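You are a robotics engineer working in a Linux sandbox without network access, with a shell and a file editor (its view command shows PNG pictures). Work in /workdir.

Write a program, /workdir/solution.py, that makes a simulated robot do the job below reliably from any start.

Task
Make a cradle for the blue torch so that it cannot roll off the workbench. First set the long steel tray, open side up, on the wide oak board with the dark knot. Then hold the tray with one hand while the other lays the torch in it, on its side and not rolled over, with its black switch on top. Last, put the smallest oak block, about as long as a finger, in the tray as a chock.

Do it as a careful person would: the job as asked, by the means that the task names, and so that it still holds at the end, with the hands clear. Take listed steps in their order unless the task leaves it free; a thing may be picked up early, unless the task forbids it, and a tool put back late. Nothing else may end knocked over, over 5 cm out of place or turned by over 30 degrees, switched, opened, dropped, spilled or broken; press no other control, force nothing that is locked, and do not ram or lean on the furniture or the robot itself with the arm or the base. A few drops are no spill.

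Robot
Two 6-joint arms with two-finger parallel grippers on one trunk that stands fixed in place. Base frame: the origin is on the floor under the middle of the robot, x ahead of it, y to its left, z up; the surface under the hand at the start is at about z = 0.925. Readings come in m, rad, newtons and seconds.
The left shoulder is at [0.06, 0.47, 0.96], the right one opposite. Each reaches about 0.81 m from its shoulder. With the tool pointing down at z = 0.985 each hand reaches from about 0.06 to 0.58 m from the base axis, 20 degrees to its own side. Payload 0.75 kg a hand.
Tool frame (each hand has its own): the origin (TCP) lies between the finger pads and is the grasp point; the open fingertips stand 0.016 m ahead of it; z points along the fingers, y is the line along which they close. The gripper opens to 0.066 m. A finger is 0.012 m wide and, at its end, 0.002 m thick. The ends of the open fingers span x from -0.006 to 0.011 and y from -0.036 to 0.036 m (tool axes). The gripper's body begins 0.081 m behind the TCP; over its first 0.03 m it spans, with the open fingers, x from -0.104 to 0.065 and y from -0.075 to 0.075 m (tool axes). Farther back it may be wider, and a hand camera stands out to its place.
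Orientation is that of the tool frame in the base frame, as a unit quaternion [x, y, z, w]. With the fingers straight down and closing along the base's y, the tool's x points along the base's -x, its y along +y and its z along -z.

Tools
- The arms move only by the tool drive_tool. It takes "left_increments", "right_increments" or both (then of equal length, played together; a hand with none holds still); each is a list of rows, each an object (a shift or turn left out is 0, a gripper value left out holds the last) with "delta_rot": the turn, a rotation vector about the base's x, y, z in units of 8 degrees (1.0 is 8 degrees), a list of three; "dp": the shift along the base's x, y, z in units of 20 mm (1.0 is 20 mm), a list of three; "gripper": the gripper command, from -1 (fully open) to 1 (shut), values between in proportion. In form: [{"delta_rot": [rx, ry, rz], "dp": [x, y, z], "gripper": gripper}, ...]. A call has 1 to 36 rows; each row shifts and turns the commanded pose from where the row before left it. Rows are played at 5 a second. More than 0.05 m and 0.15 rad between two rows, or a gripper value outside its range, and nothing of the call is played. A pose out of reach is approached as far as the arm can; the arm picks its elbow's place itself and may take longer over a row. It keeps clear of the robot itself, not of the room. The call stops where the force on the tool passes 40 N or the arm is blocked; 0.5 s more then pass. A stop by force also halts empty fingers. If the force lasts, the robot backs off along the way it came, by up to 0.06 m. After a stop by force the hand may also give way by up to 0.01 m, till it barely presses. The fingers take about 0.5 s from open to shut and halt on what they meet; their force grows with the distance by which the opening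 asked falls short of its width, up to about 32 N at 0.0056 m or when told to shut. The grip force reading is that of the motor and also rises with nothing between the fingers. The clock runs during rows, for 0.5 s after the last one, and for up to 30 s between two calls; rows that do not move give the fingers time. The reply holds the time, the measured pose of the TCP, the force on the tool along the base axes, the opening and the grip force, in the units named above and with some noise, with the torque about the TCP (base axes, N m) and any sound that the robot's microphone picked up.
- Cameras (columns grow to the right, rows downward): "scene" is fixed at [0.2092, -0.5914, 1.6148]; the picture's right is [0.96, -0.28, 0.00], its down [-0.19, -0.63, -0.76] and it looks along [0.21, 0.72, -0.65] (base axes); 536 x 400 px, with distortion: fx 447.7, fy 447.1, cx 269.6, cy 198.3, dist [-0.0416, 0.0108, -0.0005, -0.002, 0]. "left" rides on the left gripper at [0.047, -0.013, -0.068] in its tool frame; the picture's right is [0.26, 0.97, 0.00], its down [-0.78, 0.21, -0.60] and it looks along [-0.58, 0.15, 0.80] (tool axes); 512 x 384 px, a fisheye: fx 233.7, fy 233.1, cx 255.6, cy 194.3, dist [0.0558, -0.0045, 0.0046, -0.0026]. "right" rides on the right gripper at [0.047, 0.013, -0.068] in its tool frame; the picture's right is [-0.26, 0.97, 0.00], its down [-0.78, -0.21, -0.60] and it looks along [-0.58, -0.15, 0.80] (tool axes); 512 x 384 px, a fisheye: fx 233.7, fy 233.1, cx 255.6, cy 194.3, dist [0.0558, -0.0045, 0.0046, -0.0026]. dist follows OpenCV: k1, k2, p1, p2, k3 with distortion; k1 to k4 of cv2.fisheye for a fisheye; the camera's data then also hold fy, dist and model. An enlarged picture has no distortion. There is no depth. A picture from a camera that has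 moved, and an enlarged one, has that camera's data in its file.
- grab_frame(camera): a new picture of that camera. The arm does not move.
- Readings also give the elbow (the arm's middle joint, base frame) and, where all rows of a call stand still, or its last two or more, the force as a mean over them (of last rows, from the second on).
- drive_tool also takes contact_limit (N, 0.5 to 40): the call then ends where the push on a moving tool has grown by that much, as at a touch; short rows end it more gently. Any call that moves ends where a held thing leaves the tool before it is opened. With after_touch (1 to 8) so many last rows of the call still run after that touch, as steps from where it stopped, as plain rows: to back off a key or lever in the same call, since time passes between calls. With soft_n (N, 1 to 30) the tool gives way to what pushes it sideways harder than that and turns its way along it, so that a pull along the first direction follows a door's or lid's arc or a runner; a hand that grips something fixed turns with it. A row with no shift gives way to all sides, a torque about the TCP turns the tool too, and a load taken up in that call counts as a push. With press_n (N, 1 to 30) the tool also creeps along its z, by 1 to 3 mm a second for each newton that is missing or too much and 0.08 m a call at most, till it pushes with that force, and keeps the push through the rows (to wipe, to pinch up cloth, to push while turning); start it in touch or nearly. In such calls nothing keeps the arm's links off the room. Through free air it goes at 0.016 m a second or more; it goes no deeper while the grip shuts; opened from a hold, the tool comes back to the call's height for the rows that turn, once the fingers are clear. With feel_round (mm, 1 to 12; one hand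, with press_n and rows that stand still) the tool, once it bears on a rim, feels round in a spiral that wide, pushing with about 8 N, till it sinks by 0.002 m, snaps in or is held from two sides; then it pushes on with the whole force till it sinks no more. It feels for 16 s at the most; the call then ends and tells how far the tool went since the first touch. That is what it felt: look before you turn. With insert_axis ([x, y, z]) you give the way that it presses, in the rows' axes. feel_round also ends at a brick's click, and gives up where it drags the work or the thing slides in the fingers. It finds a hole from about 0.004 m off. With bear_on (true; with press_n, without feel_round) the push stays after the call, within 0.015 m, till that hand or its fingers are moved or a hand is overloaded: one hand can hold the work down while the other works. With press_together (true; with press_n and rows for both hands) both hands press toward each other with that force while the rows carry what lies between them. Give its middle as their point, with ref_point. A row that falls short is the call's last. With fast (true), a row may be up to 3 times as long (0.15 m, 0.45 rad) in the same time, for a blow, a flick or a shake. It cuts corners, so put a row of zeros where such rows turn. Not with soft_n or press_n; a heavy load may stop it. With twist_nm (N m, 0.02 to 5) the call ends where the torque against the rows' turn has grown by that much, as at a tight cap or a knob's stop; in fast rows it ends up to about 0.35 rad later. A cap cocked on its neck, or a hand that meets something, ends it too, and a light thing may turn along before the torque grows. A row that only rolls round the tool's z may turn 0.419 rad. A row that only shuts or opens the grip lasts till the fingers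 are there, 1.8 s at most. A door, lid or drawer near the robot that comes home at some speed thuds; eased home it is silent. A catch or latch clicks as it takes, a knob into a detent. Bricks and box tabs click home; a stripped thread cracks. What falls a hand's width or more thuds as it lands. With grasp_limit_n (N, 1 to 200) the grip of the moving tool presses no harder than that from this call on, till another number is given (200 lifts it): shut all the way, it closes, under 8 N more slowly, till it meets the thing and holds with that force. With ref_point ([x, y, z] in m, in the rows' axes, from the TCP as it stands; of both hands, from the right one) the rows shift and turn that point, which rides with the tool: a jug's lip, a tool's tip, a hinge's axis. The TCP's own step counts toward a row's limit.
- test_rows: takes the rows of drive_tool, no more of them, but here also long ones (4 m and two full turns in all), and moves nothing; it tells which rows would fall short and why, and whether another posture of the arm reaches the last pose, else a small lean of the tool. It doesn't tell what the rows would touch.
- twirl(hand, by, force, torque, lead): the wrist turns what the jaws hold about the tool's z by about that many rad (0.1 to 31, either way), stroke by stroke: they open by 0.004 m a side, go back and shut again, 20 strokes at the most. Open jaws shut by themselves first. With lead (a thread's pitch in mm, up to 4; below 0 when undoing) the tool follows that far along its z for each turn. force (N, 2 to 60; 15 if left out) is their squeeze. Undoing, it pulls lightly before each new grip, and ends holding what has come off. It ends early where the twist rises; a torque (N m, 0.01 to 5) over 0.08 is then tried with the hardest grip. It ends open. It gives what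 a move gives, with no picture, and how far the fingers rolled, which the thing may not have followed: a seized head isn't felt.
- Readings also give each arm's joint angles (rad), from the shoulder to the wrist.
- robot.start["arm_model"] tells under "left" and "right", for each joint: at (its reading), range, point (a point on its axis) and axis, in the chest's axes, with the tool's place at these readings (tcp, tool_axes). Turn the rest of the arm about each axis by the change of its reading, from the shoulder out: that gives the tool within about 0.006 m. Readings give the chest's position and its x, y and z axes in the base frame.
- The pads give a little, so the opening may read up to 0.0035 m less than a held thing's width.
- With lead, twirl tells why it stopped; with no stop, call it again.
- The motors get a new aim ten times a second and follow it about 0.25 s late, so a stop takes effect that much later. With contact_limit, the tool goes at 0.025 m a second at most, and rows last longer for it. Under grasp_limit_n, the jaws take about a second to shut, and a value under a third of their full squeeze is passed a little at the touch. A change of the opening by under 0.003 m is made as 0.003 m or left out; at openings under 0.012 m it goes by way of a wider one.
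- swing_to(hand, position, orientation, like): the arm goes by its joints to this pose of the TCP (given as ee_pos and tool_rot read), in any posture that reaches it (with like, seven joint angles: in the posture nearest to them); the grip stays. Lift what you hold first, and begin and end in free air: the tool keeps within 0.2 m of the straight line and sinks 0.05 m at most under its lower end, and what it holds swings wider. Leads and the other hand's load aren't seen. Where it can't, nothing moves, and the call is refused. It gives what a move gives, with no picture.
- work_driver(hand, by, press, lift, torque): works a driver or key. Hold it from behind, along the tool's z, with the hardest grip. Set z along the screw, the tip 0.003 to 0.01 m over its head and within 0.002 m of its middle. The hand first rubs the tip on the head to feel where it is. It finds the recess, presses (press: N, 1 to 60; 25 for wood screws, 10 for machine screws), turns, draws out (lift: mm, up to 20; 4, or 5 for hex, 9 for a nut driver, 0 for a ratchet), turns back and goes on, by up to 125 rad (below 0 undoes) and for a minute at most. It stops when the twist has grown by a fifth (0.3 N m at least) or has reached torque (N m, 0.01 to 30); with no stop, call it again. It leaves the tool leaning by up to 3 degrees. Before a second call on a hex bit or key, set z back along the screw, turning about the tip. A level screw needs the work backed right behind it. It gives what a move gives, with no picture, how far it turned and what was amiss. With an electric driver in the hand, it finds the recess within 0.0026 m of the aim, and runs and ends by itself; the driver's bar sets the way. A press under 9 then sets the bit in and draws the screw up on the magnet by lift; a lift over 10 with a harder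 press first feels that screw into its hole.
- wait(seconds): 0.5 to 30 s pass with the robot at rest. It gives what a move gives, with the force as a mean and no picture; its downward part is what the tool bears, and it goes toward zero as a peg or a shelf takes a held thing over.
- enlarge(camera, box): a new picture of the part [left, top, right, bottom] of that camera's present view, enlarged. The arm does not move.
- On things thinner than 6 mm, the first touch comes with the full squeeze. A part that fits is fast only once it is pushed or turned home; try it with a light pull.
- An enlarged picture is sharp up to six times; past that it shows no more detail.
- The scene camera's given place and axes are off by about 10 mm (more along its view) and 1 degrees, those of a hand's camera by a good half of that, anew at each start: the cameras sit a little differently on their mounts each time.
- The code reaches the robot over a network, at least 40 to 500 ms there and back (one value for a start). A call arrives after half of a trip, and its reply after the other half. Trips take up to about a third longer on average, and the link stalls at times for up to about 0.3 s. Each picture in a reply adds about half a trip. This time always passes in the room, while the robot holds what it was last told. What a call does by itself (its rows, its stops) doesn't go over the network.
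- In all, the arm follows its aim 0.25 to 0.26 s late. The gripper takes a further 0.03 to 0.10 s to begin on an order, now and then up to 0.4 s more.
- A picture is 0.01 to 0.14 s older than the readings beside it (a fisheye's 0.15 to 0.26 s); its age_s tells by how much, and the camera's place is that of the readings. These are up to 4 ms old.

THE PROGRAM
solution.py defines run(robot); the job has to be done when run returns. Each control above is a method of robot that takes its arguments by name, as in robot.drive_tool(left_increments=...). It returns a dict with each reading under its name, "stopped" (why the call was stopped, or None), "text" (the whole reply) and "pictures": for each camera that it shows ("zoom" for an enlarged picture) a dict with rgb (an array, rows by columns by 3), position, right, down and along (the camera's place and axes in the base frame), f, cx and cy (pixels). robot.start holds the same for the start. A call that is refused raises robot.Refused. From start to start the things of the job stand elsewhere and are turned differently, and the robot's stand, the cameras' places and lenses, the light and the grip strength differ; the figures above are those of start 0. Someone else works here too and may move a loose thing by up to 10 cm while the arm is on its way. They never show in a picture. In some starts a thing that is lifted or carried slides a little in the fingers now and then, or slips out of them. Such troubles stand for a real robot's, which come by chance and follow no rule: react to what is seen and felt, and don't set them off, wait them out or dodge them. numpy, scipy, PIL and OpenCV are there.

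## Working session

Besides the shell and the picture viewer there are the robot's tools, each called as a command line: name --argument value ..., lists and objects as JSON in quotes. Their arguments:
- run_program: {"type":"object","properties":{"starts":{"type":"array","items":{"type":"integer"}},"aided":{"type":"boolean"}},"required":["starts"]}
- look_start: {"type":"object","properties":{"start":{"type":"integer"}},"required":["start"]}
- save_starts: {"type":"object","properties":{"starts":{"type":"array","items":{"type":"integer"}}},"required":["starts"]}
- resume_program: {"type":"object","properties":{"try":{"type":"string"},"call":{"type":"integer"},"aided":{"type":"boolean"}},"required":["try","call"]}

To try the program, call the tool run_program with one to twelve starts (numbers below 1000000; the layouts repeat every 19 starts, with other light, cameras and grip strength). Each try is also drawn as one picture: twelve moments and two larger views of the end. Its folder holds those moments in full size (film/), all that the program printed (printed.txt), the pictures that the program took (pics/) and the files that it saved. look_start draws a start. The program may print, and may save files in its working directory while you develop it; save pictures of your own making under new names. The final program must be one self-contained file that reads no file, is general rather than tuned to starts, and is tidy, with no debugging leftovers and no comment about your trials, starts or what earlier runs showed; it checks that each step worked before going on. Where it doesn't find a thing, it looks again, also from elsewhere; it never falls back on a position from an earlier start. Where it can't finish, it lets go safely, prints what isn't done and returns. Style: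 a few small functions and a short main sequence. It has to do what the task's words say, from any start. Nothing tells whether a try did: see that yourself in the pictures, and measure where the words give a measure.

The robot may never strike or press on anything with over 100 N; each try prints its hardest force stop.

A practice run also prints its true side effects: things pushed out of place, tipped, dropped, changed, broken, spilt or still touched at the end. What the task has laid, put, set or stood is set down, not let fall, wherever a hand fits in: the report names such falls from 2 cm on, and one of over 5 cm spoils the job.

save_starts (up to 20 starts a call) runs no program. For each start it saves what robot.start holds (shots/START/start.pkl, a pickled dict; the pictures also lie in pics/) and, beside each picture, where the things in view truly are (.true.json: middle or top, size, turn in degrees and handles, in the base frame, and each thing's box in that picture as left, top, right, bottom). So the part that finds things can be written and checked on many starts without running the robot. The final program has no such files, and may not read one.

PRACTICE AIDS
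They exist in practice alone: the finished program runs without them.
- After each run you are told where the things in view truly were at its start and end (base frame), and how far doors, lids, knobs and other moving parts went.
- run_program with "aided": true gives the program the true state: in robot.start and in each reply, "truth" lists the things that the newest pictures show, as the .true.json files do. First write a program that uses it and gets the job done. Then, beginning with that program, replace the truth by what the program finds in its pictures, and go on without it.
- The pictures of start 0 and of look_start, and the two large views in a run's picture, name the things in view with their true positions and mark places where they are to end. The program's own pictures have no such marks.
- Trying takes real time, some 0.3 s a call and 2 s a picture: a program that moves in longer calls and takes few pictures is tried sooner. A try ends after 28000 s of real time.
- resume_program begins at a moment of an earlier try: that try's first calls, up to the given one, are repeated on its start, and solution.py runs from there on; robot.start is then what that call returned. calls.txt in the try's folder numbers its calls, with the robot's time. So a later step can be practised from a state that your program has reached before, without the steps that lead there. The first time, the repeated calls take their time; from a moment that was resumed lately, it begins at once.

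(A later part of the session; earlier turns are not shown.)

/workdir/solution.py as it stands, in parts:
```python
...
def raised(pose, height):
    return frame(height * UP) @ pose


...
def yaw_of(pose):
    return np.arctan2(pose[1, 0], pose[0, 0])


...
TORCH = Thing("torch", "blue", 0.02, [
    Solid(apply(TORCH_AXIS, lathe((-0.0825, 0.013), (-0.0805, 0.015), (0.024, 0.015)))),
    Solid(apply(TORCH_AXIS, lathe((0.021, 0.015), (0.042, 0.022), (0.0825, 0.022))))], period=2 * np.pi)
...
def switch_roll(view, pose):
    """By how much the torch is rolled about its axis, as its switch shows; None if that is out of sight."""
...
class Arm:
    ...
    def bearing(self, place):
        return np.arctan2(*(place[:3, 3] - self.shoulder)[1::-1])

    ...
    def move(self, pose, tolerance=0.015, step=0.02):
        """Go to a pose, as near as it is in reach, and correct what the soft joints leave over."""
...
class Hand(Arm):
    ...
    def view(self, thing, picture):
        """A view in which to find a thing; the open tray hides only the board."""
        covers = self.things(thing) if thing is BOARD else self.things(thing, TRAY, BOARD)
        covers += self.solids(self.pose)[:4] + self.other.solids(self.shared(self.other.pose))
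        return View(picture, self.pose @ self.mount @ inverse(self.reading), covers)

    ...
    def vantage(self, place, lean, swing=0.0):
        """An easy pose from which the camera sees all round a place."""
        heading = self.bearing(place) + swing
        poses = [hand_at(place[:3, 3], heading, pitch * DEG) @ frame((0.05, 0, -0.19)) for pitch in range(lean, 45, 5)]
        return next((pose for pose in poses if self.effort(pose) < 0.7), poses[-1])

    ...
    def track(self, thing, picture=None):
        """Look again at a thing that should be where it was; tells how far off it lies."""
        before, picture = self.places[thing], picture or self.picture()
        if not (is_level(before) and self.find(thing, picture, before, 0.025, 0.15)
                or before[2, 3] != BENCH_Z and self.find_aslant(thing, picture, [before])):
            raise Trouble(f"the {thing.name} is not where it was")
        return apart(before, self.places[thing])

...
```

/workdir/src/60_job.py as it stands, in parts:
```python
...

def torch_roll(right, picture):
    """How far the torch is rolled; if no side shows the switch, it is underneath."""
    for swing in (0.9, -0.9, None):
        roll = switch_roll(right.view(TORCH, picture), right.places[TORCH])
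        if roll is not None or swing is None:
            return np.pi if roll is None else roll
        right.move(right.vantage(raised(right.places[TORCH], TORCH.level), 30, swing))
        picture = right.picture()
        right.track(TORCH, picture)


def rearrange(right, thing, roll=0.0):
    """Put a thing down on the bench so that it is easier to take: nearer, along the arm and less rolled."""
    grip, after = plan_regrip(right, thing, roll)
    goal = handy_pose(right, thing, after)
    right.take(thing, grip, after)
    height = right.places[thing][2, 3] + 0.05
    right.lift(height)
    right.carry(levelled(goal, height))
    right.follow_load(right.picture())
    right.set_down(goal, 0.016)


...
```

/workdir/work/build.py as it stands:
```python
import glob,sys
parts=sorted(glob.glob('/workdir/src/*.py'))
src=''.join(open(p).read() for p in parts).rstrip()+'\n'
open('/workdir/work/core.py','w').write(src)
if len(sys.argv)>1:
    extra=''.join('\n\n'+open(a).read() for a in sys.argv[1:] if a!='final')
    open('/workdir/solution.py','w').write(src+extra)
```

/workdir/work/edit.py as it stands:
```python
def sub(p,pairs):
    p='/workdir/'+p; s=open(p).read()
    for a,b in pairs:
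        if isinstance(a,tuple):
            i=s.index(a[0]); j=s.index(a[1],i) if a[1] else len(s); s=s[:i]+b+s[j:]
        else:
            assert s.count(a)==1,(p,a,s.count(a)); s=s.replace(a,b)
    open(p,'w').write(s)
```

View /workdir/work/s.png

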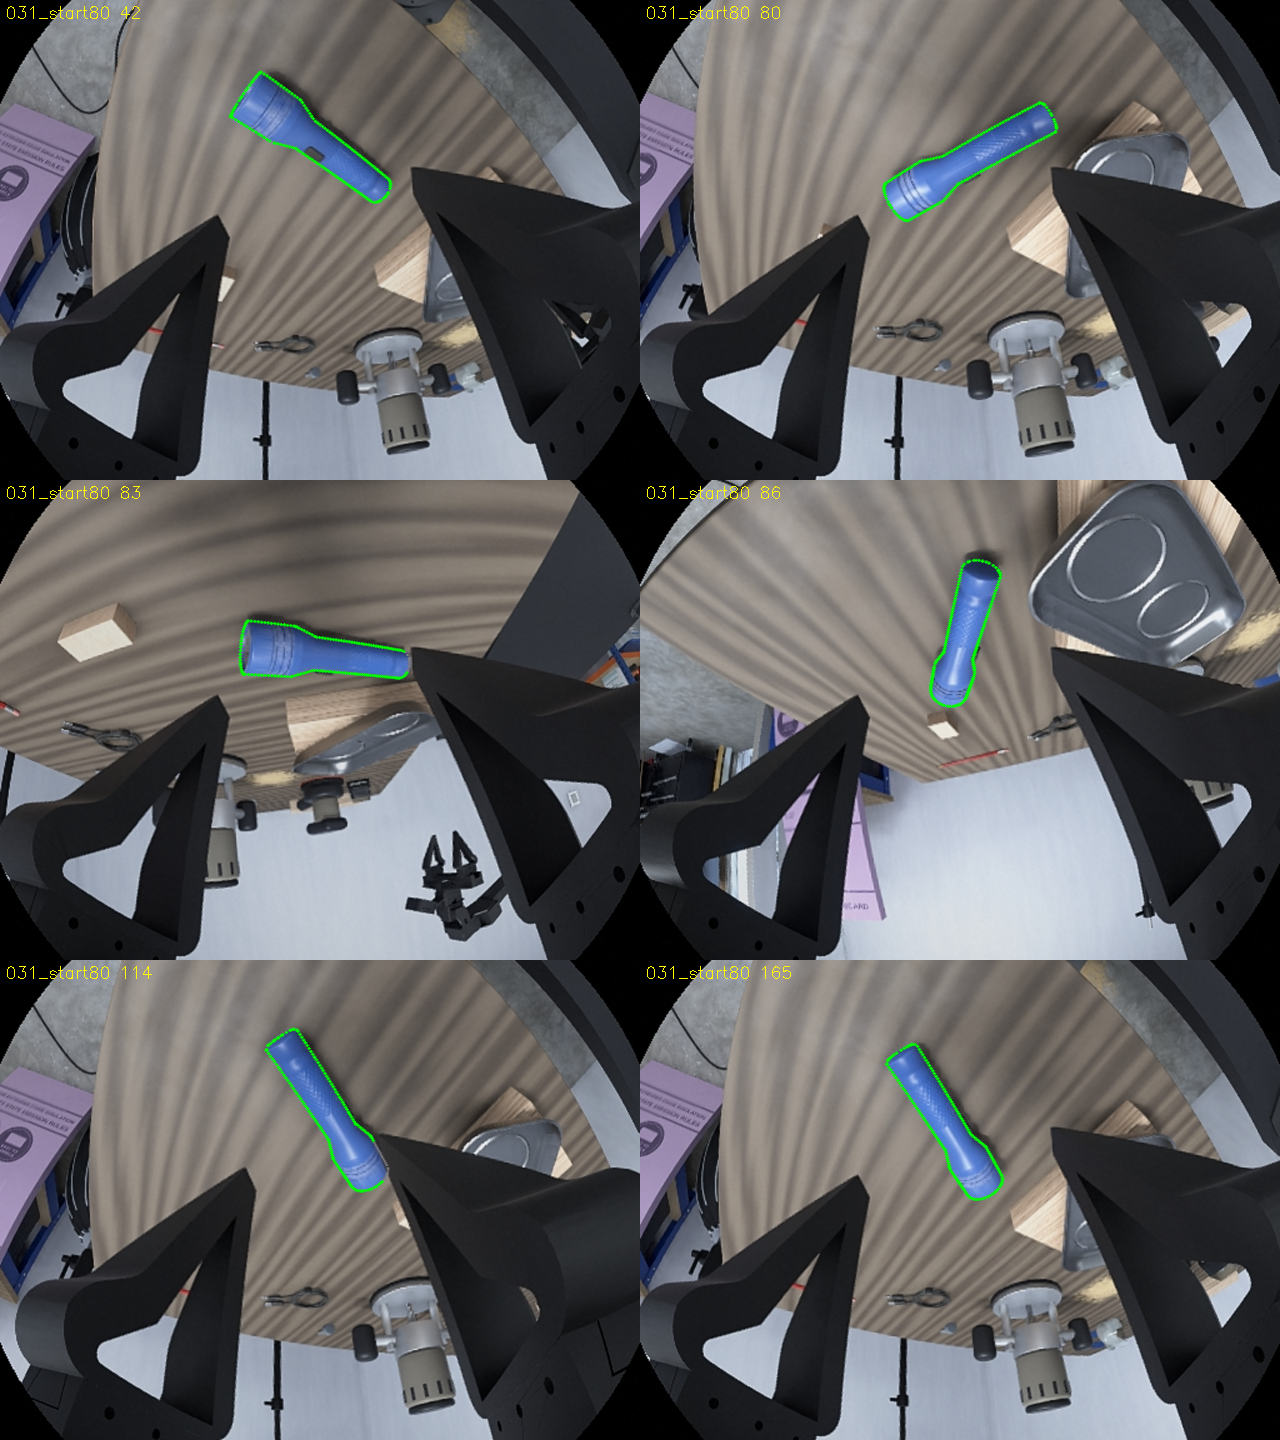

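```bash
cd /workdir && cat > work/p1.py <<'EOF'
import sys; sys.path.insert(0,'work')
from edit import sub
sub('src/60_job.py', [
(("def torch_roll(","def rearrange("), '''def torch_roll(right, picture):
    """How far the torch is rolled; a switch that no view shows counts as underneath, by way of the far side."""
    roll = switch_roll(right.view(TORCH, picture), right.places[TORCH])
    for swing in (0.9, -0.9):
        if roll is None:
            right.move(right.vantage(raised(right.places[TORCH], TORCH.level), 30, swing))
            picture = right.picture()
            right.track(TORCH, picture)
            roll = switch_roll(right.view(TORCH, picture), right.places[TORCH])
    crosswise = np.sin(right.bearing(right.places[TORCH]) - yaw_of(right.places[TORCH]))
    return np.copysign(np.pi, 0.5 - crosswise) if roll is None else roll


'''),
])
EOF
python3 work/p1.py && python3 work/build.py work/dbg.py work/trace.py && python3 -m py_compile solution.py
```

```text
(no output)
```

run_program --starts '[67,83,70,87,88,89,90,91,92,93,94,95]' --aided true

```text
start 67: the program ran to its end; ended at 248 s after 114 calls; force stops 0; side effects: none; picture: runs/034_start67/film.png
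truly, at the start (base frame, m): magnetic parts tray middle [0.521, 0.248, 0.937], turned -90.0 degrees; thick oak sample middle [0.506, 0.058, 0.944], turned -15.0 degrees; torch middle [0.363, -0.261, 0.947], turned 45.0 degrees; magnet tray top [0.521, 0.248, 0.929], turned -90.0 degrees; oak scrap middle [0.593, -0.268, 0.935], turned 138.0 degrees; box of wood screws middle [0.465, 0.576, 0.951], turned -90.0 degrees; orbital sander middle [0.586, 0.491, 0.995], turned 50.0 degrees; long oak offcut middle [0.592, 0.733, 0.944], turned -104.0 degrees
truly, at the end (base frame, m): magnetic parts tray middle [0.5, 0.04, 0.975], turned -37.0 degrees; thick oak sample middle [0.506, 0.057, 0.944], turned -14.0 degrees; torch middle [0.519, 0.022, 0.989], turned 50.0 degrees; magnet tray top [0.5, 0.04, 0.967], turned -37.0 degrees; oak scrap middle [0.46, 0.028, 0.977], turned -128.0 degrees; orbital sander middle [0.586, 0.491, 0.995], turned 50.0 degrees; box of wood screws middle [0.465, 0.576, 0.951], turned -90.0 degrees

calls 114 clock 247.7 real 395

start 83: the program ran to its end; ended at 243 s after 117 calls; force stops 0; side effects: none; picture: runs/034_start83/film.png
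truly, at the start (base frame, m): magnetic parts tray middle [0.521, 0.248, 0.937], turned -90.0 degrees; thick oak sample middle [0.484, 0.036, 0.944], turned -99.0 degrees; torch middle [0.349, -0.125, 0.947], turned 12.0 degrees; magnet tray top [0.521, 0.248, 0.929], turned -90.0 degrees; oak scrap middle [0.522, -0.174, 0.935], turned -168.0 degrees; box of wood screws middle [0.465, 0.576, 0.951], turned -90.0 degrees; long oak offcut middle [0.592, 0.733, 0.944], turned -104.0 degrees; orbital sander middle [0.586, 0.491, 0.995], turned 50.0 degrees
truly, at the end (base frame, m): magnetic parts tray middle [0.484, 0.038, 0.975], turned -50.0 degrees; thick oak sample middle [0.484, 0.036, 0.944], turned -99.0 degrees; torch middle [0.49, 0.022, 0.989], turned 44.0 degrees; magnet tray top [0.484, 0.038, 0.967], turned -50.0 degrees; oak scrap middle [0.43, 0.031, 0.977], turned -141.0 degrees; orbital sander middle [0.586, 0.491, 0.995], turned 50.0 degrees; box of wood screws middle [0.465, 0.576, 0.951], turned -90.0 degrees

calls 117 clock 243.2 real 394

start 70: the program ran to its end; ended at 699 s after 397 calls; force stops 0; side effects: none; picture: runs/034_start70/film.png
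truly, at the start (base frame, m): magnetic parts tray middle [0.521, 0.248, 0.937], turned -90.0 degrees; thick oak sample middle [0.484, 0.047, 0.944], turned 131.0 degrees; torch middle [0.38, -0.159, 0.947], turned 20.0 degrees; magnet tray top [0.521, 0.248, 0.929], turned -90.0 degrees; oak scrap middle [0.623, -0.277, 0.935], turned -125.0 degrees; box of wood screws middle [0.465, 0.576, 0.951], turned -90.0 degrees; long oak offcut middle [0.592, 0.733, 0.944], turned -104.0 degrees; orbital sander middle [0.586, 0.491, 0.995], turned 50.0 degrees
truly, at the end (base frame, m): magnetic parts tray middle [0.485, 0.044, 0.975], turned -50.0 degrees; thick oak sample middle [0.484, 0.047, 0.944], turned 131.0 degrees; torch middle [0.495, 0.026, 0.989], turned 43.0 degrees; magnet tray top [0.485, 0.044, 0.967], turned -50.0 degrees; oak scrap middle [0.437, 0.04, 0.977], turned -139.0 degrees; orbital sander middle [0.586, 0.491, 0.995], turned 50.0 degrees; box of wood screws middle [0.465, 0.576, 0.951], turned -90.0 degrees
 torch is not where it was. | [53] regrip  |  torch slipped out of the fingers. |  torch slipped out of the fingers. | [159] regrip | [187] regrip |  torch slipped out of the fingers. | [213] regrip | [239] regrip | [268] regrip | [292] regrip
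calls 397 clock 698.7 real 886

start 87: the program ran to its end; ended at 374 s after 209 calls; force stops 0; side effects: none; picture: runs/034_start87/film.png
truly, at the start (base frame, m): magnetic parts tray middle [0.521, 0.148, 0.937], turned -90.0 degrees; thick oak sample middle [0.496, -0.039, 0.944], turned 114.0 degrees; torch middle [0.421, -0.333, 0.947], turned 16.0 degrees; magnet tray top [0.521, 0.148, 0.929], turned -90.0 degrees; oak scrap middle [0.684, -0.283, 0.935], turned 77.0 degrees; box of wood screws middle [0.465, 0.476, 0.951], turned -90.0 degrees; long oak offcut middle [0.592, 0.633, 0.944], turned -104.0 degrees; orbital sander middle [0.586, 0.391, 0.995], turned 50.0 degrees
truly, at the end (base frame, m): magnetic parts tray middle [0.479, -0.033, 0.975], turned -50.0 degrees; thick oak sample middle [0.496, -0.039, 0.944], turned 114.0 degrees; torch middle [0.489, -0.051, 0.989], turned 42.0 degrees; magnet tray top [0.479, -0.033, 0.967], turned -50.0 degrees; oak scrap middle [0.431, -0.041, 0.977], turned 41.0 degrees; box of wood screws middle [0.465, 0.476, 0.951], turned -90.0 degrees; orbital sander middle [0.586, 0.391, 0.995], turned 50.0 degrees
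 torch slipped out of the fingers. | [76] regrip  | [147] regrip
calls 209 clock 373.5 real 528

start 88: the program ran to its end; ended at 1273 s after 688 calls; force stops 0; side effects: none; picture: runs/034_start88/film.png
truly, at the start (base frame, m): magnetic parts tray middle [0.521, 0.148, 0.937], turned -90.0 degrees; thick oak sample middle [0.524, -0.069, 0.944], turned -5.0 degrees; torch middle [0.346, -0.213, 0.947], turned 25.0 degrees; magnet tray top [0.521, 0.148, 0.929], turned -90.0 degrees; oak scrap middle [0.513, -0.299, 0.935], turned 46.0 degrees; box of wood screws middle [0.465, 0.476, 0.951], turned -90.0 degrees; long oak offcut middle [0.592, 0.633, 0.944], turned -104.0 degrees; orbital sander middle [0.586, 0.391, 0.995], turned 50.0 degrees
truly, at the end (base frame, m): magnetic parts tray middle [0.504, -0.035, 0.975], turned -78.0 degrees; thick oak sample middle [0.524, -0.069, 0.944], turned -5.0 degrees; torch middle [0.499, -0.061, 0.989], turned 14.0 degrees; magnet tray top [0.504, -0.035, 0.967], turned -78.0 degrees; oak scrap middle [0.464, -0.024, 0.977], turned 12.0 degrees; box of wood screws middle [0.465, 0.476, 0.951], turned -90.0 degrees; orbital sander middle [0.586, 0.391, 0.995], turned 50.0 degrees
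 tray is not where it was. |  torch is not where it was. |  tray is not where it was. |  tray is not where it was. |  tray is not where it was. |  tray is not where it was. |  tray is not where it was. |  tray is not where it was. |  tray is not where it was. |  tray is not where it was. |  tray is not where it was. |  tray is not where it was. |  tray is not where it was. |  tray is not where it was. |  tray is not where it was. |  tray is not where it was. |  tray is not where it was.
calls 688 clock 1272.5 real 1532

start 89: the program ran to its end; ended at 326 s after 157 calls; force stops 0; side effects: none; picture: runs/034_start89/film.png
truly, at the start (base frame, m): magnetic parts tray middle [0.521, 0.248, 0.937], turned -90.0 degrees; thick oak sample middle [0.484, 0.047, 0.944], turned 131.0 degrees; torch middle [0.38, -0.159, 0.947], turned 20.0 degrees; magnet tray top [0.521, 0.248, 0.929], turned -90.0 degrees; oak scrap middle [0.623, -0.277, 0.935], turned -125.0 degrees; box of wood screws middle [0.465, 0.576, 0.951], turned -90.0 degrees; long oak offcut middle [0.592, 0.733, 0.944], turned -104.0 degrees; orbital sander middle [0.586, 0.491, 0.995], turned 50.0 degrees
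truly, at the end (base frame, m): magnetic parts tray middle [0.486, 0.044, 0.975], turned -50.0 degrees; thick oak sample middle [0.485, 0.042, 0.944], turned 128.0 degrees; torch middle [0.493, 0.028, 0.989], turned 46.0 degrees; magnet tray top [0.486, 0.044, 0.967], turned -50.0 degrees; oak scrap middle [0.437, 0.033, 0.977], turned -141.0 degrees; orbital sander middle [0.586, 0.491, 0.995], turned 50.0 degrees; box of wood screws middle [0.465, 0.576, 0.951], turned -90.0 degrees
 tray slipped out of the fingers. |  tray is not where it was.
calls 157 clock 325.8 real 475

start 90: the program ran to its end; ended at 333 s after 164 calls; force stops 0; side effects: none; picture: runs/034_start90/film.png
truly, at the start (base frame, m): magnetic parts tray middle [0.521, 0.248, 0.937], turned -90.0 degrees; thick oak sample middle [0.457, 0.048, 0.944], turned -106.0 degrees; torch middle [0.407, -0.169, 0.947], turned 46.0 degrees; magnet tray top [0.521, 0.248, 0.929], turned -90.0 degrees; oak scrap middle [0.636, -0.215, 0.935], turned 107.0 degrees; orbital sander middle [0.586, 0.491, 0.995], turned 50.0 degrees
truly, at the end (base frame, m): magnetic parts tray middle [0.454, 0.044, 0.975], turned -49.0 degrees; thick oak sample middle [0.457, 0.048, 0.944], turned -106.0 degrees; torch middle [0.466, 0.024, 0.989], turned 42.0 degrees; magnet tray top [0.454, 0.044, 0.967], turned -49.0 degrees; oak scrap middle [0.384, 0.013, 0.982], turned -139.0 degrees; orbital sander middle [0.586, 0.491, 0.995], turned 50.0 degrees; box of wood screws middle [0.465, 0.576, 0.951], turned -90.0 degrees
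[85] regrip  |  block slipped out of the fingers.
calls 164 clock 333.0 real 486

start 91: the program ran to its end; ended at 235 s after 131 calls; force stops 0; side effects: none; picture: runs/034_start91/film.png
truly, at the start (base frame, m): magnetic parts tray middle [0.521, 0.148, 0.937], turned -90.0 degrees; thick oak sample middle [0.47, -0.051, 0.944], turned 80.0 degrees; torch middle [0.463, -0.306, 0.947], turned 76.0 degrees; magnet tray top [0.521, 0.148, 0.929], turned -90.0 degrees; oak scrap middle [0.669, -0.192, 0.935], turned -37.0 degrees; box of wood screws middle [0.465, 0.476, 0.951], turned -90.0 degrees; long oak offcut middle [0.592, 0.633, 0.944], turned -104.0 degrees; orbital sander middle [0.586, 0.391, 0.995], turned 50.0 degrees
truly, at the end (base frame, m): magnetic parts tray middle [0.462, -0.043, 0.975], turned -50.0 degrees; thick oak sample middle [0.47, -0.051, 0.944], turned 80.0 degrees; torch middle [0.476, -0.057, 0.989], turned 42.0 degrees; magnet tray top [0.462, -0.043, 0.967], turned -50.0 degrees; oak scrap middle [0.412, -0.048, 0.977], turned 40.0 degrees; box of wood screws middle [0.465, 0.476, 0.951], turned -90.0 degrees; orbital sander middle [0.586, 0.391, 0.995], turned 50.0 degrees
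[76] regrip 
calls 131 clock 234.7 real 374

start 92: the program ran to its end; ended at 238 s after 118 calls; force stops 0; side effects: none; picture: runs/034_start92/film.png
truly, at the start (base frame, m): magnetic parts tray middle [0.521, 0.148, 0.937], turned -90.0 degrees; thick oak sample middle [0.453, -0.041, 0.944], turned 104.0 degrees; torch middle [0.39, -0.272, 0.947], turned 23.0 degrees; magnet tray top [0.521, 0.148, 0.929], turned -90.0 degrees; oak scrap middle [0.615, -0.243, 0.935], turned 17.0 degrees; box of wood screws middle [0.465, 0.476, 0.951], turned -90.0 degrees; long oak offcut middle [0.592, 0.633, 0.944], turned -104.0 degrees; orbital sander middle [0.586, 0.391, 0.995], turned 50.0 degrees
truly, at the end (base frame, m): magnetic parts tray middle [0.45, -0.034, 0.975], turned -49.0 degrees; thick oak sample middle [0.453, -0.041, 0.944], turned 104.0 degrees; torch middle [0.465, -0.052, 0.989], turned 43.0 degrees; magnet tray top [0.45, -0.034, 0.967], turned -49.0 degrees; oak scrap middle [0.407, -0.044, 0.977], turned 41.0 degrees; box of wood screws middle [0.465, 0.476, 0.951], turned -90.0 degrees; orbital sander middle [0.586, 0.391, 0.995], turned 50.0 degrees

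calls 118 clock 237.5 real 359

start 93: the program ran to its end; ended at 490 s after 282 calls; force stops 1, the hardest at 40 N; side effects: none; picture: runs/034_start93/film.png
truly, at the start (base frame, m): magnetic parts tray middle [0.521, 0.298, 0.937], turned -90.0 degrees; thick oak sample middle [0.53, 0.096, 0.944], turned -90.0 degrees; torch middle [0.408, -0.088, 0.947], turned 141.0 degrees; magnet tray top [0.521, 0.298, 0.929], turned -90.0 degrees; oak scrap middle [0.571, -0.167, 0.935], turned -134.0 degrees
truly, at the end (base frame, m): magnetic parts tray middle [0.523, 0.086, 0.975], turned -57.0 degrees; thick oak sample middle [0.53, 0.096, 0.944], turned -90.0 degrees; torch middle [0.527, 0.067, 0.989], turned 37.0 degrees; magnet tray top [0.523, 0.086, 0.967], turned -57.0 degrees; oak scrap middle [0.472, 0.084, 0.977], turned -145.0 degrees; orbital sander middle [0.586, 0.541, 0.995], turned 50.0 degrees; box of wood screws middle [0.465, 0.626, 0.951], turned -90.0 degrees
 right hand met something on its way down. | [63] regrip  | [91] regrip  | [121] regrip |  right hand met something on its way down. |    STOP 246 stopped in row 7 (right hand): th
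calls 282 clock 489.9 real 682

start 94: the program ran to its end; ended at 295 s after 145 calls; force stops 0; side effects: none; picture: runs/034_start94/film.png
truly, at the start (base frame, m): magnetic parts tray middle [0.521, 0.248, 0.937], turned -90.0 degrees; thick oak sample middle [0.478, 0.049, 0.944], turned -103.0 degrees; torch middle [0.421, -0.226, 0.947], turned 3.0 degrees; magnet tray top [0.521, 0.248, 0.929], turned -90.0 degrees; oak scrap middle [0.594, -0.112, 0.935], turned 114.0 degrees; box of wood screws middle [0.465, 0.576, 0.951], turned -90.0 degrees; long oak offcut middle [0.593, 0.733, 0.944], turned -104.0 degrees; orbital sander middle [0.586, 0.491, 0.995], turned 50.0 degrees
truly, at the end (base frame, m): magnetic parts tray middle [0.475, 0.047, 0.975], turned -51.0 degrees; thick oak sample middle [0.478, 0.049, 0.944], turned -103.0 degrees; torch middle [0.487, 0.034, 0.989], turned 42.0 degrees; magnet tray top [0.475, 0.047, 0.967], turned -51.0 degrees; oak scrap middle [0.432, 0.051, 0.977], turned -140.0 degrees; orbital sander middle [0.586, 0.491, 0.995], turned 50.0 degrees; box of wood screws middle [0.465, 0.576, 0.951], turned -90.0 degrees
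[89] regrip 
calls 145 clock 295.1 real 404

start 95: the program ran to its end; ended at 381 s after 198 calls; force stops 0; side effects: none; picture: runs/034_start95/film.png
truly, at the start (base frame, m): magnetic parts tray middle [0.521, 0.148, 0.937], turned -90.0 degrees; thick oak sample middle [0.477, -0.034, 0.944], turned -94.0 degrees; torch middle [0.374, -0.212, 0.947], turned -150.0 degrees; magnet tray top [0.521, 0.148, 0.929], turned -90.0 degrees; oak scrap middle [0.556, -0.22, 0.935], turned -77.0 degrees; box of wood screws middle [0.465, 0.476, 0.951], turned -90.0 degrees; long oak offcut middle [0.592, 0.633, 0.944], turned -104.0 degrees; orbital sander middle [0.586, 0.391, 0.995], turned 50.0 degrees
truly, at the end (base frame, m): magnetic parts tray middle [0.467, -0.033, 0.975], turned -38.0 degrees; thick oak sample middle [0.477, -0.034, 0.944], turned -94.0 degrees; torch middle [0.496, -0.046, 0.989], turned 59.0 degrees; magnet tray top [0.467, -0.033, 0.967], turned -38.0 degrees; oak scrap middle [0.446, -0.051, 0.977], turned -128.0 degrees; box of wood screws middle [0.465, 0.476, 0.951], turned -90.0 degrees; orbital sander middle [0.586, 0.391, 0.995], turned 50.0 degrees
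 torch is not where it was. | [59] regrip  |  right hand met something on its way down.
calls 198 clock 380.5 real 548
```

```bash
cd /workdir/work; head -90 ../runs/034_start88/trace.txt | cut -c1-150
```

```text
[3] l find board (0.522,-0.082,z0.925 y84 r0 p-0) m0.79 s0.82 st1.2 T(0.524,-0.069,z0.925 y85 t0)
[4] l find board (0.524,-0.080,z0.925 y85 r0 p-0) m0.79 s0.82 st0.0 T(0.524,-0.069,z0.925 y85 t0)
[4] l bearings [-2.6 -1.9 -1.3] rise 2 mount [-13.2   1.5  14.5]
[6] l find tray (0.526,0.141,z0.925 y0 r0 p-0) m0.82 s0.86 st0.6 T(0.521,0.148,z0.925 y0 t0)
[9] r find board (0.513,-0.057,z0.925 y85 r0 p-0) m0.91 s0.97 st1.3 T(0.524,-0.069,z0.925 y85 t0)
[10] r find board (0.513,-0.057,z0.925 y85 r0 p-0) m0.91 s0.98 st0.0 T(0.524,-0.069,z0.925 y85 t0)
[10] r bearings [4.  1.7 0.7] rise 6 mount [-5.3 -4.2  0.4]
[12] l find tray (0.525,0.141,z0.925 y0 r0 p-0) m0.88 s0.88 st0.2 T(0.521,0.148,z0.925 y0 t0)
[13] r find board (0.513,-0.057,z0.925 y85 r0 p-0) m0.91 s0.98 st0.1 T(0.524,-0.069,z0.925 y85 t0)
[13] plan tray x0 hd-0 p25 r-20 (0.502,-0.042,z0.963 y10 r0 p-0) off [-21.9  38.1]
[16] l find tray (0.524,0.139,z0.925 y-0 r0 p-0) m0.44 s0.93 st0.1 T(0.521,0.148,z0.925 y0 t0)
[18] l find tray (0.522,0.139,z0.925 y-0 r0 p-0) m0.29 s0.94 st0.2 T(0.521,0.148,z0.925 y0 t0)
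[21] l down [-1.1 -1.  -0.6]mm [ 0.1 -0.3 -0.2]deg push 7 open 0.0281
[22] l clasp tray 0.0025 rel [-1.  60.3 23. ] x-1 hd-0 p25 r-20
[27] r aslant tray (0.492,-0.015,z0.987 y10 r1 p-1) guess (0.490,-0.015,z0.985 y10 r2 p0) m0.72 s0.83 st0.4 T(0.504,-0.029,z0.980 y11 t3)
[27] still board True
[33] l down [-0.1 -3.   2.7]mm [-1.  -0.7  0.3]deg push 14 open 0.0025
[36] r find tray (0.492,-0.023,z0.963 y10 r0 p-0) m0.90 s0.99 st0.5 T(0.504,-0.035,z0.963 y11 t0)
[36] still board True
[36] HOLD 1 of 1
[38] r find torch (0.337,-0.205,z0.925 y25 r0 p-0) m1.00 s1.00 st0.3 T(0.346,-0.213,z0.925 y25 t0)
[38] roll -3
[38] plan torch c0.9 x-8 x-5 hd0 p35 r12 hold x50 hd-0 p30 r-20
[41] r find torch (0.338,-0.204,z0.925 y25 r0 p-0) m0.61 s1.00 st0.1 T(0.346,-0.213,z0.925 y25 t0)
[44] r find torch (0.340,-0.203,z0.925 y25 r0 p-0) m0.72 s1.00 st0.4 T(0.346,-0.213,z0.925 y25 t0)
[47] r down [-0.4  0.4 -0.2]mm [0.2 0.3 0.1]deg push 8 open 0.0479
[48] r clasp torch 0.0284 rel [-5.4 -0.7 26.3] x-5 hd-0 p35 r10
[52] l find tray (0.506,-0.046,z0.963 y11 r0 p-0) m0.38 s1.00 st0.4 T(0.504,-0.035,z0.963 y11 t0)
[55] l find tray NO T(0.504,-0.035,z0.963 y11 t0)
[55] l aslant tray NO guess (0.506,-0.046,z0.963 y11 r0 p-0)  T(0.504,-0.035,z0.963 y11 t0)
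Trying again: the tray is not where it was.
[61] r down [-0.3  1.3  0. ]mm [0.5 0.1 0. ]deg push 9 open 0.0284
[73] r find tray (0.493,-0.023,z0.963 y11 r0 p-0) m0.91 s0.99 st0.2 T(0.504,-0.035,z0.963 y11 t0)
[73] still board True
[73] HOLD 1 of 1
[75] r find torch (0.338,-0.204,z0.925 y25 r0 p-0) m1.00 s1.00 st0.4 T(0.346,-0.211,z0.925 y25 t0)
[75] roll -5
[75] plan torch c0.9 x-12 x-17 hd0 p35 r12 hold x30 hd-0 p30 r-20
[78] r find torch (0.338,-0.202,z0.925 y25 r0 p-0) m0.66 s1.00 st0.2 T(0.346,-0.211,z0.925 y25 t0)
[81] r find torch NO T(0.390,-0.292,z0.925 y12 t0)
Trying again: the torch is not where it was.
[90] r find tray (0.493,-0.023,z0.963 y11 r0 p-0) m0.91 s0.99 st0.4 T(0.504,-0.035,z0.963 y11 t0)
[90] still board True
[90] HOLD 1 of 1
[92] r find torch (0.383,-0.285,z0.925 y12 r0 p-0) m0.79 s1.00 st0.2 T(0.390,-0.292,z0.925 y12 t0)
[92] roll -3
[92] plan torch c1.1 x-12 x-17 hd0 p35 r12 hold x30 hd-0 p30 r-20
[95] r find torch (0.384,-0.283,z0.925 y12 r0 p-0) m0.66 s1.00 st0.5 T(0.390,-0.292,z0.925 y12 t0)
[98] r find torch (0.389,-0.282,z0.925 y12 r0 p-0) m0.76 s0.99 st0.4 T(0.390,-0.292,z0.925 y12 t0)
[99] r find torch (0.389,-0.282,z0.925 y12 r0 p-0) m0.76 s0.99 st0.4 T(0.390,-0.292,z0.925 y12 t0)
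[102] r down [ 0.6 -0.2 -0.5]mm [-0.1  0.5  0. ]deg push 8 open 0.0479
[103] r clasp torch 0.0284 rel [-16.5  -1.4  25.5] x-16 hd-0 p35 r10
[106] l find tray (0.505,-0.045,z0.963 y10 r0 p-0) m0.31 s1.00 st0.1 T(0.504,-0.035,z0.963 y11 t0)
[108] l find tray NO T(0.504,-0.035,z0.963 y11 t0)
[108] l aslant tray NO guess (0.505,-0.045,z0.963 y10 r0 p-0)  T(0.504,-0.035,z0.963 y11 t0)
Trying again: the tray is not where it was.
[113] r down [ 1.4 -0.3  0.5]mm [-0.1  0.1 -0. ]deg push 6 open 0.0284
[125] r find tray (0.495,-0.024,z0.963 y11 r0 p-0) m0.91 s0.99 st0.2 T(0.504,-0.035,z0.963 y11 t0)
[125] still board True
[125] HOLD 1 of 1
[127] r find torch (0.388,-0.287,z0.925 y12 r0 p-0) m1.00 s1.00 st0.5 T(0.392,-0.294,z0.925 y12 t0)
[127] roll -4
[127] plan torch c1.0 x-12 x-17 hd0 p35 r12 hold x30 hd-0 p30 r-20
[130] r find torch (0.390,-0.284,z0.925 y12 r0 p-0) m0.66 s1.00 st0.1 T(0.392,-0.294,z0.925 y12 t0)
[132] r find torch (0.392,-0.284,z0.925 y12 r0 p-0) m0.74 s1.00 st0.5 T(0.392,-0.294,z0.925 y12 t0)
[135] r down [ 0.5 -0.3 -0.1]mm [ 0.1 -0.3  0.2]deg push 7 open 0.0479
[136] r clasp torch 0.0284 rel [-16.8  -1.4  26.3] x-17 hd0 p35 r8
[139] l find tray (0.506,-0.045,z0.963 y10 r0 p-0) m0.33 s1.00 st0.1 T(0.504,-0.035,z0.963 y11 t0)
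[141] l find tray NO T(0.504,-0.035,z0.963 y11 t0)
[141] l aslant tray NO guess (0.506,-0.045,z0.963 y10 r0 p-0)  T(0.504,-0.035,z0.963 y11 t0)
Trying again: the tray is not where it was.
[146] r down [-0.2  1.3 -0.1]mm [ 0.1 -0.1  0.1]deg push 6 open 0.0284
[158] r find tray (0.496,-0.024,z0.963 y11 r0 p-0) m0.91 s0.99 st0.3 T(0.504,-0.035,z0.963 y11 t0)
[158] still board True
[158] HOLD 1 of 1
[160] r find torch (0.389,-0.287,z0.925 y12 r0 p-0) m1.00 s1.00 st0.4 T(0.392,-0.294,z0.925 y12 t0)
[160] roll -7
[160] plan torch c0.8 x-12 x-17 hd0 p35 r12 hold x30 hd-0 p30 r-20
[163] r find torch (0.390,-0.284,z0.925 y12 r0 p-0) m0.64 s1.00 st0.1 T(0.392,-0.294,z0.925 y12 t0)
[166] r find torch (0.392,-0.283,z0.925 y12 r0 p-0) m0.75 s0.99 st0.3 T(0.392,-0.294,z0.925 y12 t0)
[169] r down [-0.2 -0.2  0.1]mm [ 0.2 -0.1 -0. ]deg push 8 open 0.0479
[170] r clasp torch 0.0288 rel [-17.5  -0.7  26.6] x-17 hd-0 p35 r5
[173] l find tray (0.505,-0.045,z0.963 y10 r0 p-0) m0.33 s1.00 st0.1 T(0.504,-0.035,z0.963 y11 t0)
[175] l find tray NO T(0.504,-0.035,z0.963 y11 t0)
[175] l aslant tray NO guess (0.505,-0.045,z0.963 y10 r0 p-0)  T(0.504,-0.035,z0.963 y11 t0)
Trying again: the tray is not where it was.
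[180] r down [-0.1  0.6  0.8]mm [ 0.   0.2 -0.1]deg push 7 open 0.0288
[192] r find tray (0.496,-0.024,z0.963 y11 r0 p-0) m0.91 s0.99 st0.3 T(0.504,-0.035,z0.963 y11 t0)
[192] still board True
[192] HOLD 1 of 1
```

```bash
cd /workdir/work; sed -n 20,140p ../runs/034_start93/trace.txt | grep -v "still\|HOLD" | cut -c1-150
```

```text
[42] r find torch (0.409,-0.087,z0.925 y141 r0 p-0) m0.91 s0.99 st0.4 T(0.408,-0.088,z0.925 y141 t0)
[42] roll -2
[42] plan torch c0.8 x-8 x-6 hd0 p45 r12 hold x70 hd-0 p10 r-20
[45] r find torch (0.405,-0.083,z0.925 y141 r0 p-0) m0.68 s1.00 st1.3 T(0.408,-0.088,z0.925 y141 t0)
[47] r find torch (0.403,-0.084,z0.925 y141 r0 p-0) m0.76 s0.99 st0.6 T(0.388,-0.021,z0.925 y136 t0)
[50] TROUBLE sink the right hand met something on its way down
Trying again: the right hand met something on its way down.
[61] r find tray (0.514,0.086,z0.963 y29 r0 p-0) m0.77 s0.77 st1.3 T(0.509,0.083,z0.963 y29 t0)
[63] r find torch (0.385,-0.011,z0.925 y140 r0 p-0) m0.78 s1.00 st0.6 T(0.387,-0.009,z0.925 y139 t0)
[63] roll -1
[63] plan torch c4.2 x-12 x-16 hd0 p45 r-0 hold x50 hd-0 p0 r-20
[63] plan regrip x8 hd-0 p0 r-14 -> x8 hd0 p0 r-14
[63] handy (0.420,-0.113,z0.925 y45 r0 p-0)
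[66] r find torch (0.387,-0.008,z0.925 y140 r0 p-0) m0.79 s1.00 st0.2 T(0.387,-0.009,z0.925 y139 t0)
[69] r find torch (0.386,-0.009,z0.925 y140 r0 p-0) m0.67 s0.98 st0.5 T(0.387,-0.009,z0.925 y139 t0)
[73] r down [-0.2 -1.8  0.3]mm [-0.2  0.1 -0.3]deg push 3 open 0.0480
[74] r clasp torch 0.0281 rel [ 6.9  2.7 26.3] x7 hd-0 p-0 r-14
[77] r aslant torch (0.421,-0.108,z0.975 y45 r3 p1) guess (0.416,-0.114,z0.976 y46 r1 p1) m0.55 s0.93 st0.3 T(0.412,-0.113,z0.974 y45 t2)
[87] r down [-0.2  0.4  1.5]mm [ 1.3 -1.1  0.4]deg push 14 open 0.0281
[91] r find torch (0.411,-0.115,z0.925 y45 r0 p-0) m1.00 s1.00 st0.7 T(0.410,-0.117,z0.925 y44 t0)
[91] roll -1
[91] plan torch c12.8 x-12 x-17 hd0 p35 r12 hold x50 hd-0 p10 r-20
[91] plan regrip x8 hd-0 p0 r-1 -> x8 hd0 p0 r1
[91] handy (0.411,-0.115,z0.925 y45 r0 p-0)
[94] r find torch (0.412,-0.117,z0.925 y45 r0 p-0) m0.95 s1.00 st0.4 T(0.410,-0.117,z0.925 y44 t0)
[97] r find torch (0.412,-0.116,z0.925 y45 r0 p-0) m0.83 s0.96 st0.5 T(0.410,-0.117,z0.925 y44 t0)
[104] r down [-1.3 -1.3 -1.8]mm [-0.4  0.5 -0. ]deg push -3 open 0.0480
[105] r clasp torch 0.0257 rel [ 6.4  0.1 21.4] x6 hd-0 p-1 r-1
[107] r aslant torch (0.407,-0.121,z0.973 y44 r-0 p3) guess (0.409,-0.120,z0.972 y45 r-0 p2) m0.43 s0.93 st0.2 T(0.406,-0.119,z0.968 y44 t2)
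[117] r down [ 0.7 -0.3  1.8]mm [ 1.7 -1.8 -0. ]deg push 14 open 0.0257
[121] r find torch (0.410,-0.112,z0.925 y45 r0 p-0) m1.00 s1.00 st0.6 T(0.408,-0.115,z0.925 y45 t0)
[121] roll -2
[121] plan torch c13.0 x-12 x-17 hd0 p35 r12 hold x50 hd-0 p10 r-20
[121] plan regrip x8 hd-0 p0 r-1 -> x8 hd0 p0 r1
[121] handy (0.410,-0.112,z0.925 y31 r0 p-0)
[124] r find torch (0.410,-0.114,z0.925 y45 r0 p-0) m0.95 s1.00 st0.3 T(0.408,-0.115,z0.925 y45 t0)
[127] r find torch (0.411,-0.114,z0.925 y45 r0 p-0) m0.85 s0.99 st0.4 T(0.408,-0.115,z0.925 y45 t0)
[131] r down [-0.3 -0.4 -1.4]mm [-0.   0.1 -0.2]deg push -1 open 0.0480
[132] r clasp torch 0.0257 rel [ 7.5  0.2 21.6] x8 hd-0 p-0 r-1
[135] r aslant torch (0.413,-0.111,z0.971 y30 r-0 p1) guess (0.412,-0.111,z0.969 y31 r-0 p0) m0.43 s0.96 st0.2 T(0.408,-0.111,z0.968 y30 t1)
[146] r down [1.5 1.4 2.1]mm [ 0.5 -0.4 -0.2]deg push -1 open 0.0257
[150] r find torch (0.409,-0.108,z0.925 y30 r0 p-0) m1.00 s1.00 st0.7 T(0.407,-0.110,z0.925 y30 t0)
[150] roll -6
[150] plan torch c1.4 x-12 x-17 hd0 p45 r-0 hold x50 hd-0 p0 r-20
[153] r find torch (0.414,-0.110,z0.925 y30 r0 p-0) m0.62 s0.99 st0.4 T(0.407,-0.110,z0.925 y30 t0)
[156] r find torch (0.414,-0.111,z0.925 y30 r0 p-0) m0.77 s0.98 st0.5 T(0.407,-0.110,z0.925 y30 t0)
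[160] r down [-0.1 -1.  -1.4]mm [-0.1  0.5 -0.2]deg push -0 open 0.0480
[161] r clasp torch 0.0285 rel [-18.4  -0.3  23.4] x-18 hd-0 p44 r-6
[164] l find tray (0.525,0.096,z0.963 y34 r0 p-0) m0.48 s0.97 st0.6 T(0.524,0.088,z0.963 y34 t0)
[167] l find tray (0.526,0.096,z0.963 y34 r0 p-0) m0.37 s1.00 st0.1 T(0.524,0.088,z0.963 y34 t0)
[173] l down [-0.5 -0.8 -0.1]mm [-0.2  0.2 -0. ]deg push -2 open 0.0281
[174] l clasp tray 0.0031 rel [50.4 60.6 25.6] x50 hd0 p-0 r-20
[178] r aslant torch (0.509,0.058,z1.012 y32 r1 p0) guess (0.510,0.059,z1.009 y32 r0 p1) m0.54 s0.72 st0.4 T(0.503,0.056,z1.007 y32 t6)
[182] TROUBLE sink the right hand met something on its way down
Trying again: the right hand met something on its way down.
[191] r down [-0.  -0.  -0.3]mm [-0.4 -0.4  0.6]deg push -1 open 0.0281
[203] r find tray (0.534,0.095,z0.963 y34 r0 p-0) m0.73 s0.73 st0.3 T(0.524,0.087,z0.963 y34 t0)
[205] r find torch (0.410,-0.108,z0.925 y30 r0 p-0) m1.00 s1.00 st0.8 T(0.407,-0.111,z0.925 y30 t0)
[205] roll -3
[205] plan torch c0.6 x-12 x-16 hd0 p45 r-0 hold x50 hd-0 p0 r-20
[208] r find torch (0.414,-0.110,z0.925 y30 r0 p-0) m0.61 s0.97 st0.4 T(0.407,-0.111,z0.925 y30 t0)
[211] r find torch (0.416,-0.110,z0.925 y30 r0 p-0) m0.74 s0.95 st0.4 T(0.407,-0.111,z0.925 y30 t0)
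[215] r down [-1.4 -1.3 -1.6]mm [-0.6  0.7  0.2]deg push -0 open 0.0480
[216] r clasp torch 0.0281 rel [-18.2  -0.7  22.4] x-18 hd0 p44 r-3
[219] l find tray (0.526,0.095,z0.963 y34 r0 p-0) m0.49 s0.99 st0.1 T(0.524,0.087,z0.963 y34 t0)
[222] l find tray (0.526,0.095,z0.963 y34 r0 p-0) m0.40 s1.00 st0.1 T(0.524,0.087,z0.963 y34 t0)
[229] l down [ 0.8 -0.6  0.2]mm [-0.2 -0.4  0. ]deg push 6 open 0.0281
[230] l clasp tray 0.0031 rel [50.5 60.2 25.3] x50 hd0 p0 r-20
[234] r aslant torch (0.522,0.059,z1.009 y38 r2 p-1) guess (0.525,0.061,z1.007 y38 r0 p0) m0.62 s0.82 st0.4 T(0.516,0.057,z1.005 y37 t3)
[243] r down [1.9 1.2 1.7]mm [ 0.1 -1.2  0.2]deg push 1 open 0.0277
   STOP 246 stopped in row 7 (right hand): the force on the tool passed its limit at 40 N (the readings are from after the stop); the commanded pose i
[253] r find tray (0.534,0.092,z0.963 y34 r0 p-0) m0.65 s0.80 st0.3 T(0.524,0.086,z0.963 y34 t0)
[253] r find torch (0.530,0.064,z0.967 y37 r0 p-0) m0.98 s0.98 st0.7 T(0.528,0.067,z0.967 y37 t0)
[253] roll -7
[255] r find block (0.574,-0.166,z0.925 y46 r0 p-0) m0.75 s0.75 st0.3 T(0.571,-0.167,z0.925 y-134 t0)
[255] plan block c1.5 x-13 hd-0 p45 r0
[259] r find block (0.576,-0.166,z0.925 y45 r0 p-0) m0.63 s1.00 st0.1 T(0.571,-0.167,z0.925 y-134 t0)
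[261] r find block (0.577,-0.167,z0.925 y45 r0 p-0) m0.97 s0.97 st0.2 T(0.571,-0.167,z0.925 y-134 t0)
[265] r down [-2.5  0.4 -1.9]mm [-0.8  0.9  0.5]deg push -1 open 0.0476
[266] r clasp block 0.0289 rel [-15.2   2.   21.4] x-15 hd1 p44 r0
[272] r aslant block (0.477,0.085,z1.009 y33 r1 p-0) guess (0.477,0.083,z1.008 y33 r0 p0) m0.49 s0.83 st0.3 T(0.470,0.083,z1.010 y-147 t0)
[274] r down [ 1.2 -0.5 -0.3]mm [-0.5 -0.1 -0.1]deg push -1 open 0.0289
[278] r find tray (0.532,0.092,z0.963 y34 r0 p-0) m0.60 s0.76 st0.8 T(0.523,0.086,z0.963 y33 t0)
[278] r find torch (0.529,0.065,z0.967 y37 r0 p-0) m0.97 s0.97 st0.5 T(0.527,0.067,z0.967 y37 t0)
[278] roll -7
[278] r find block (0.476,0.087,z0.967 y32 r0 p-0) m0.98 s0.98 st0.6 T(0.472,0.084,z0.967 y-145 t0)
```

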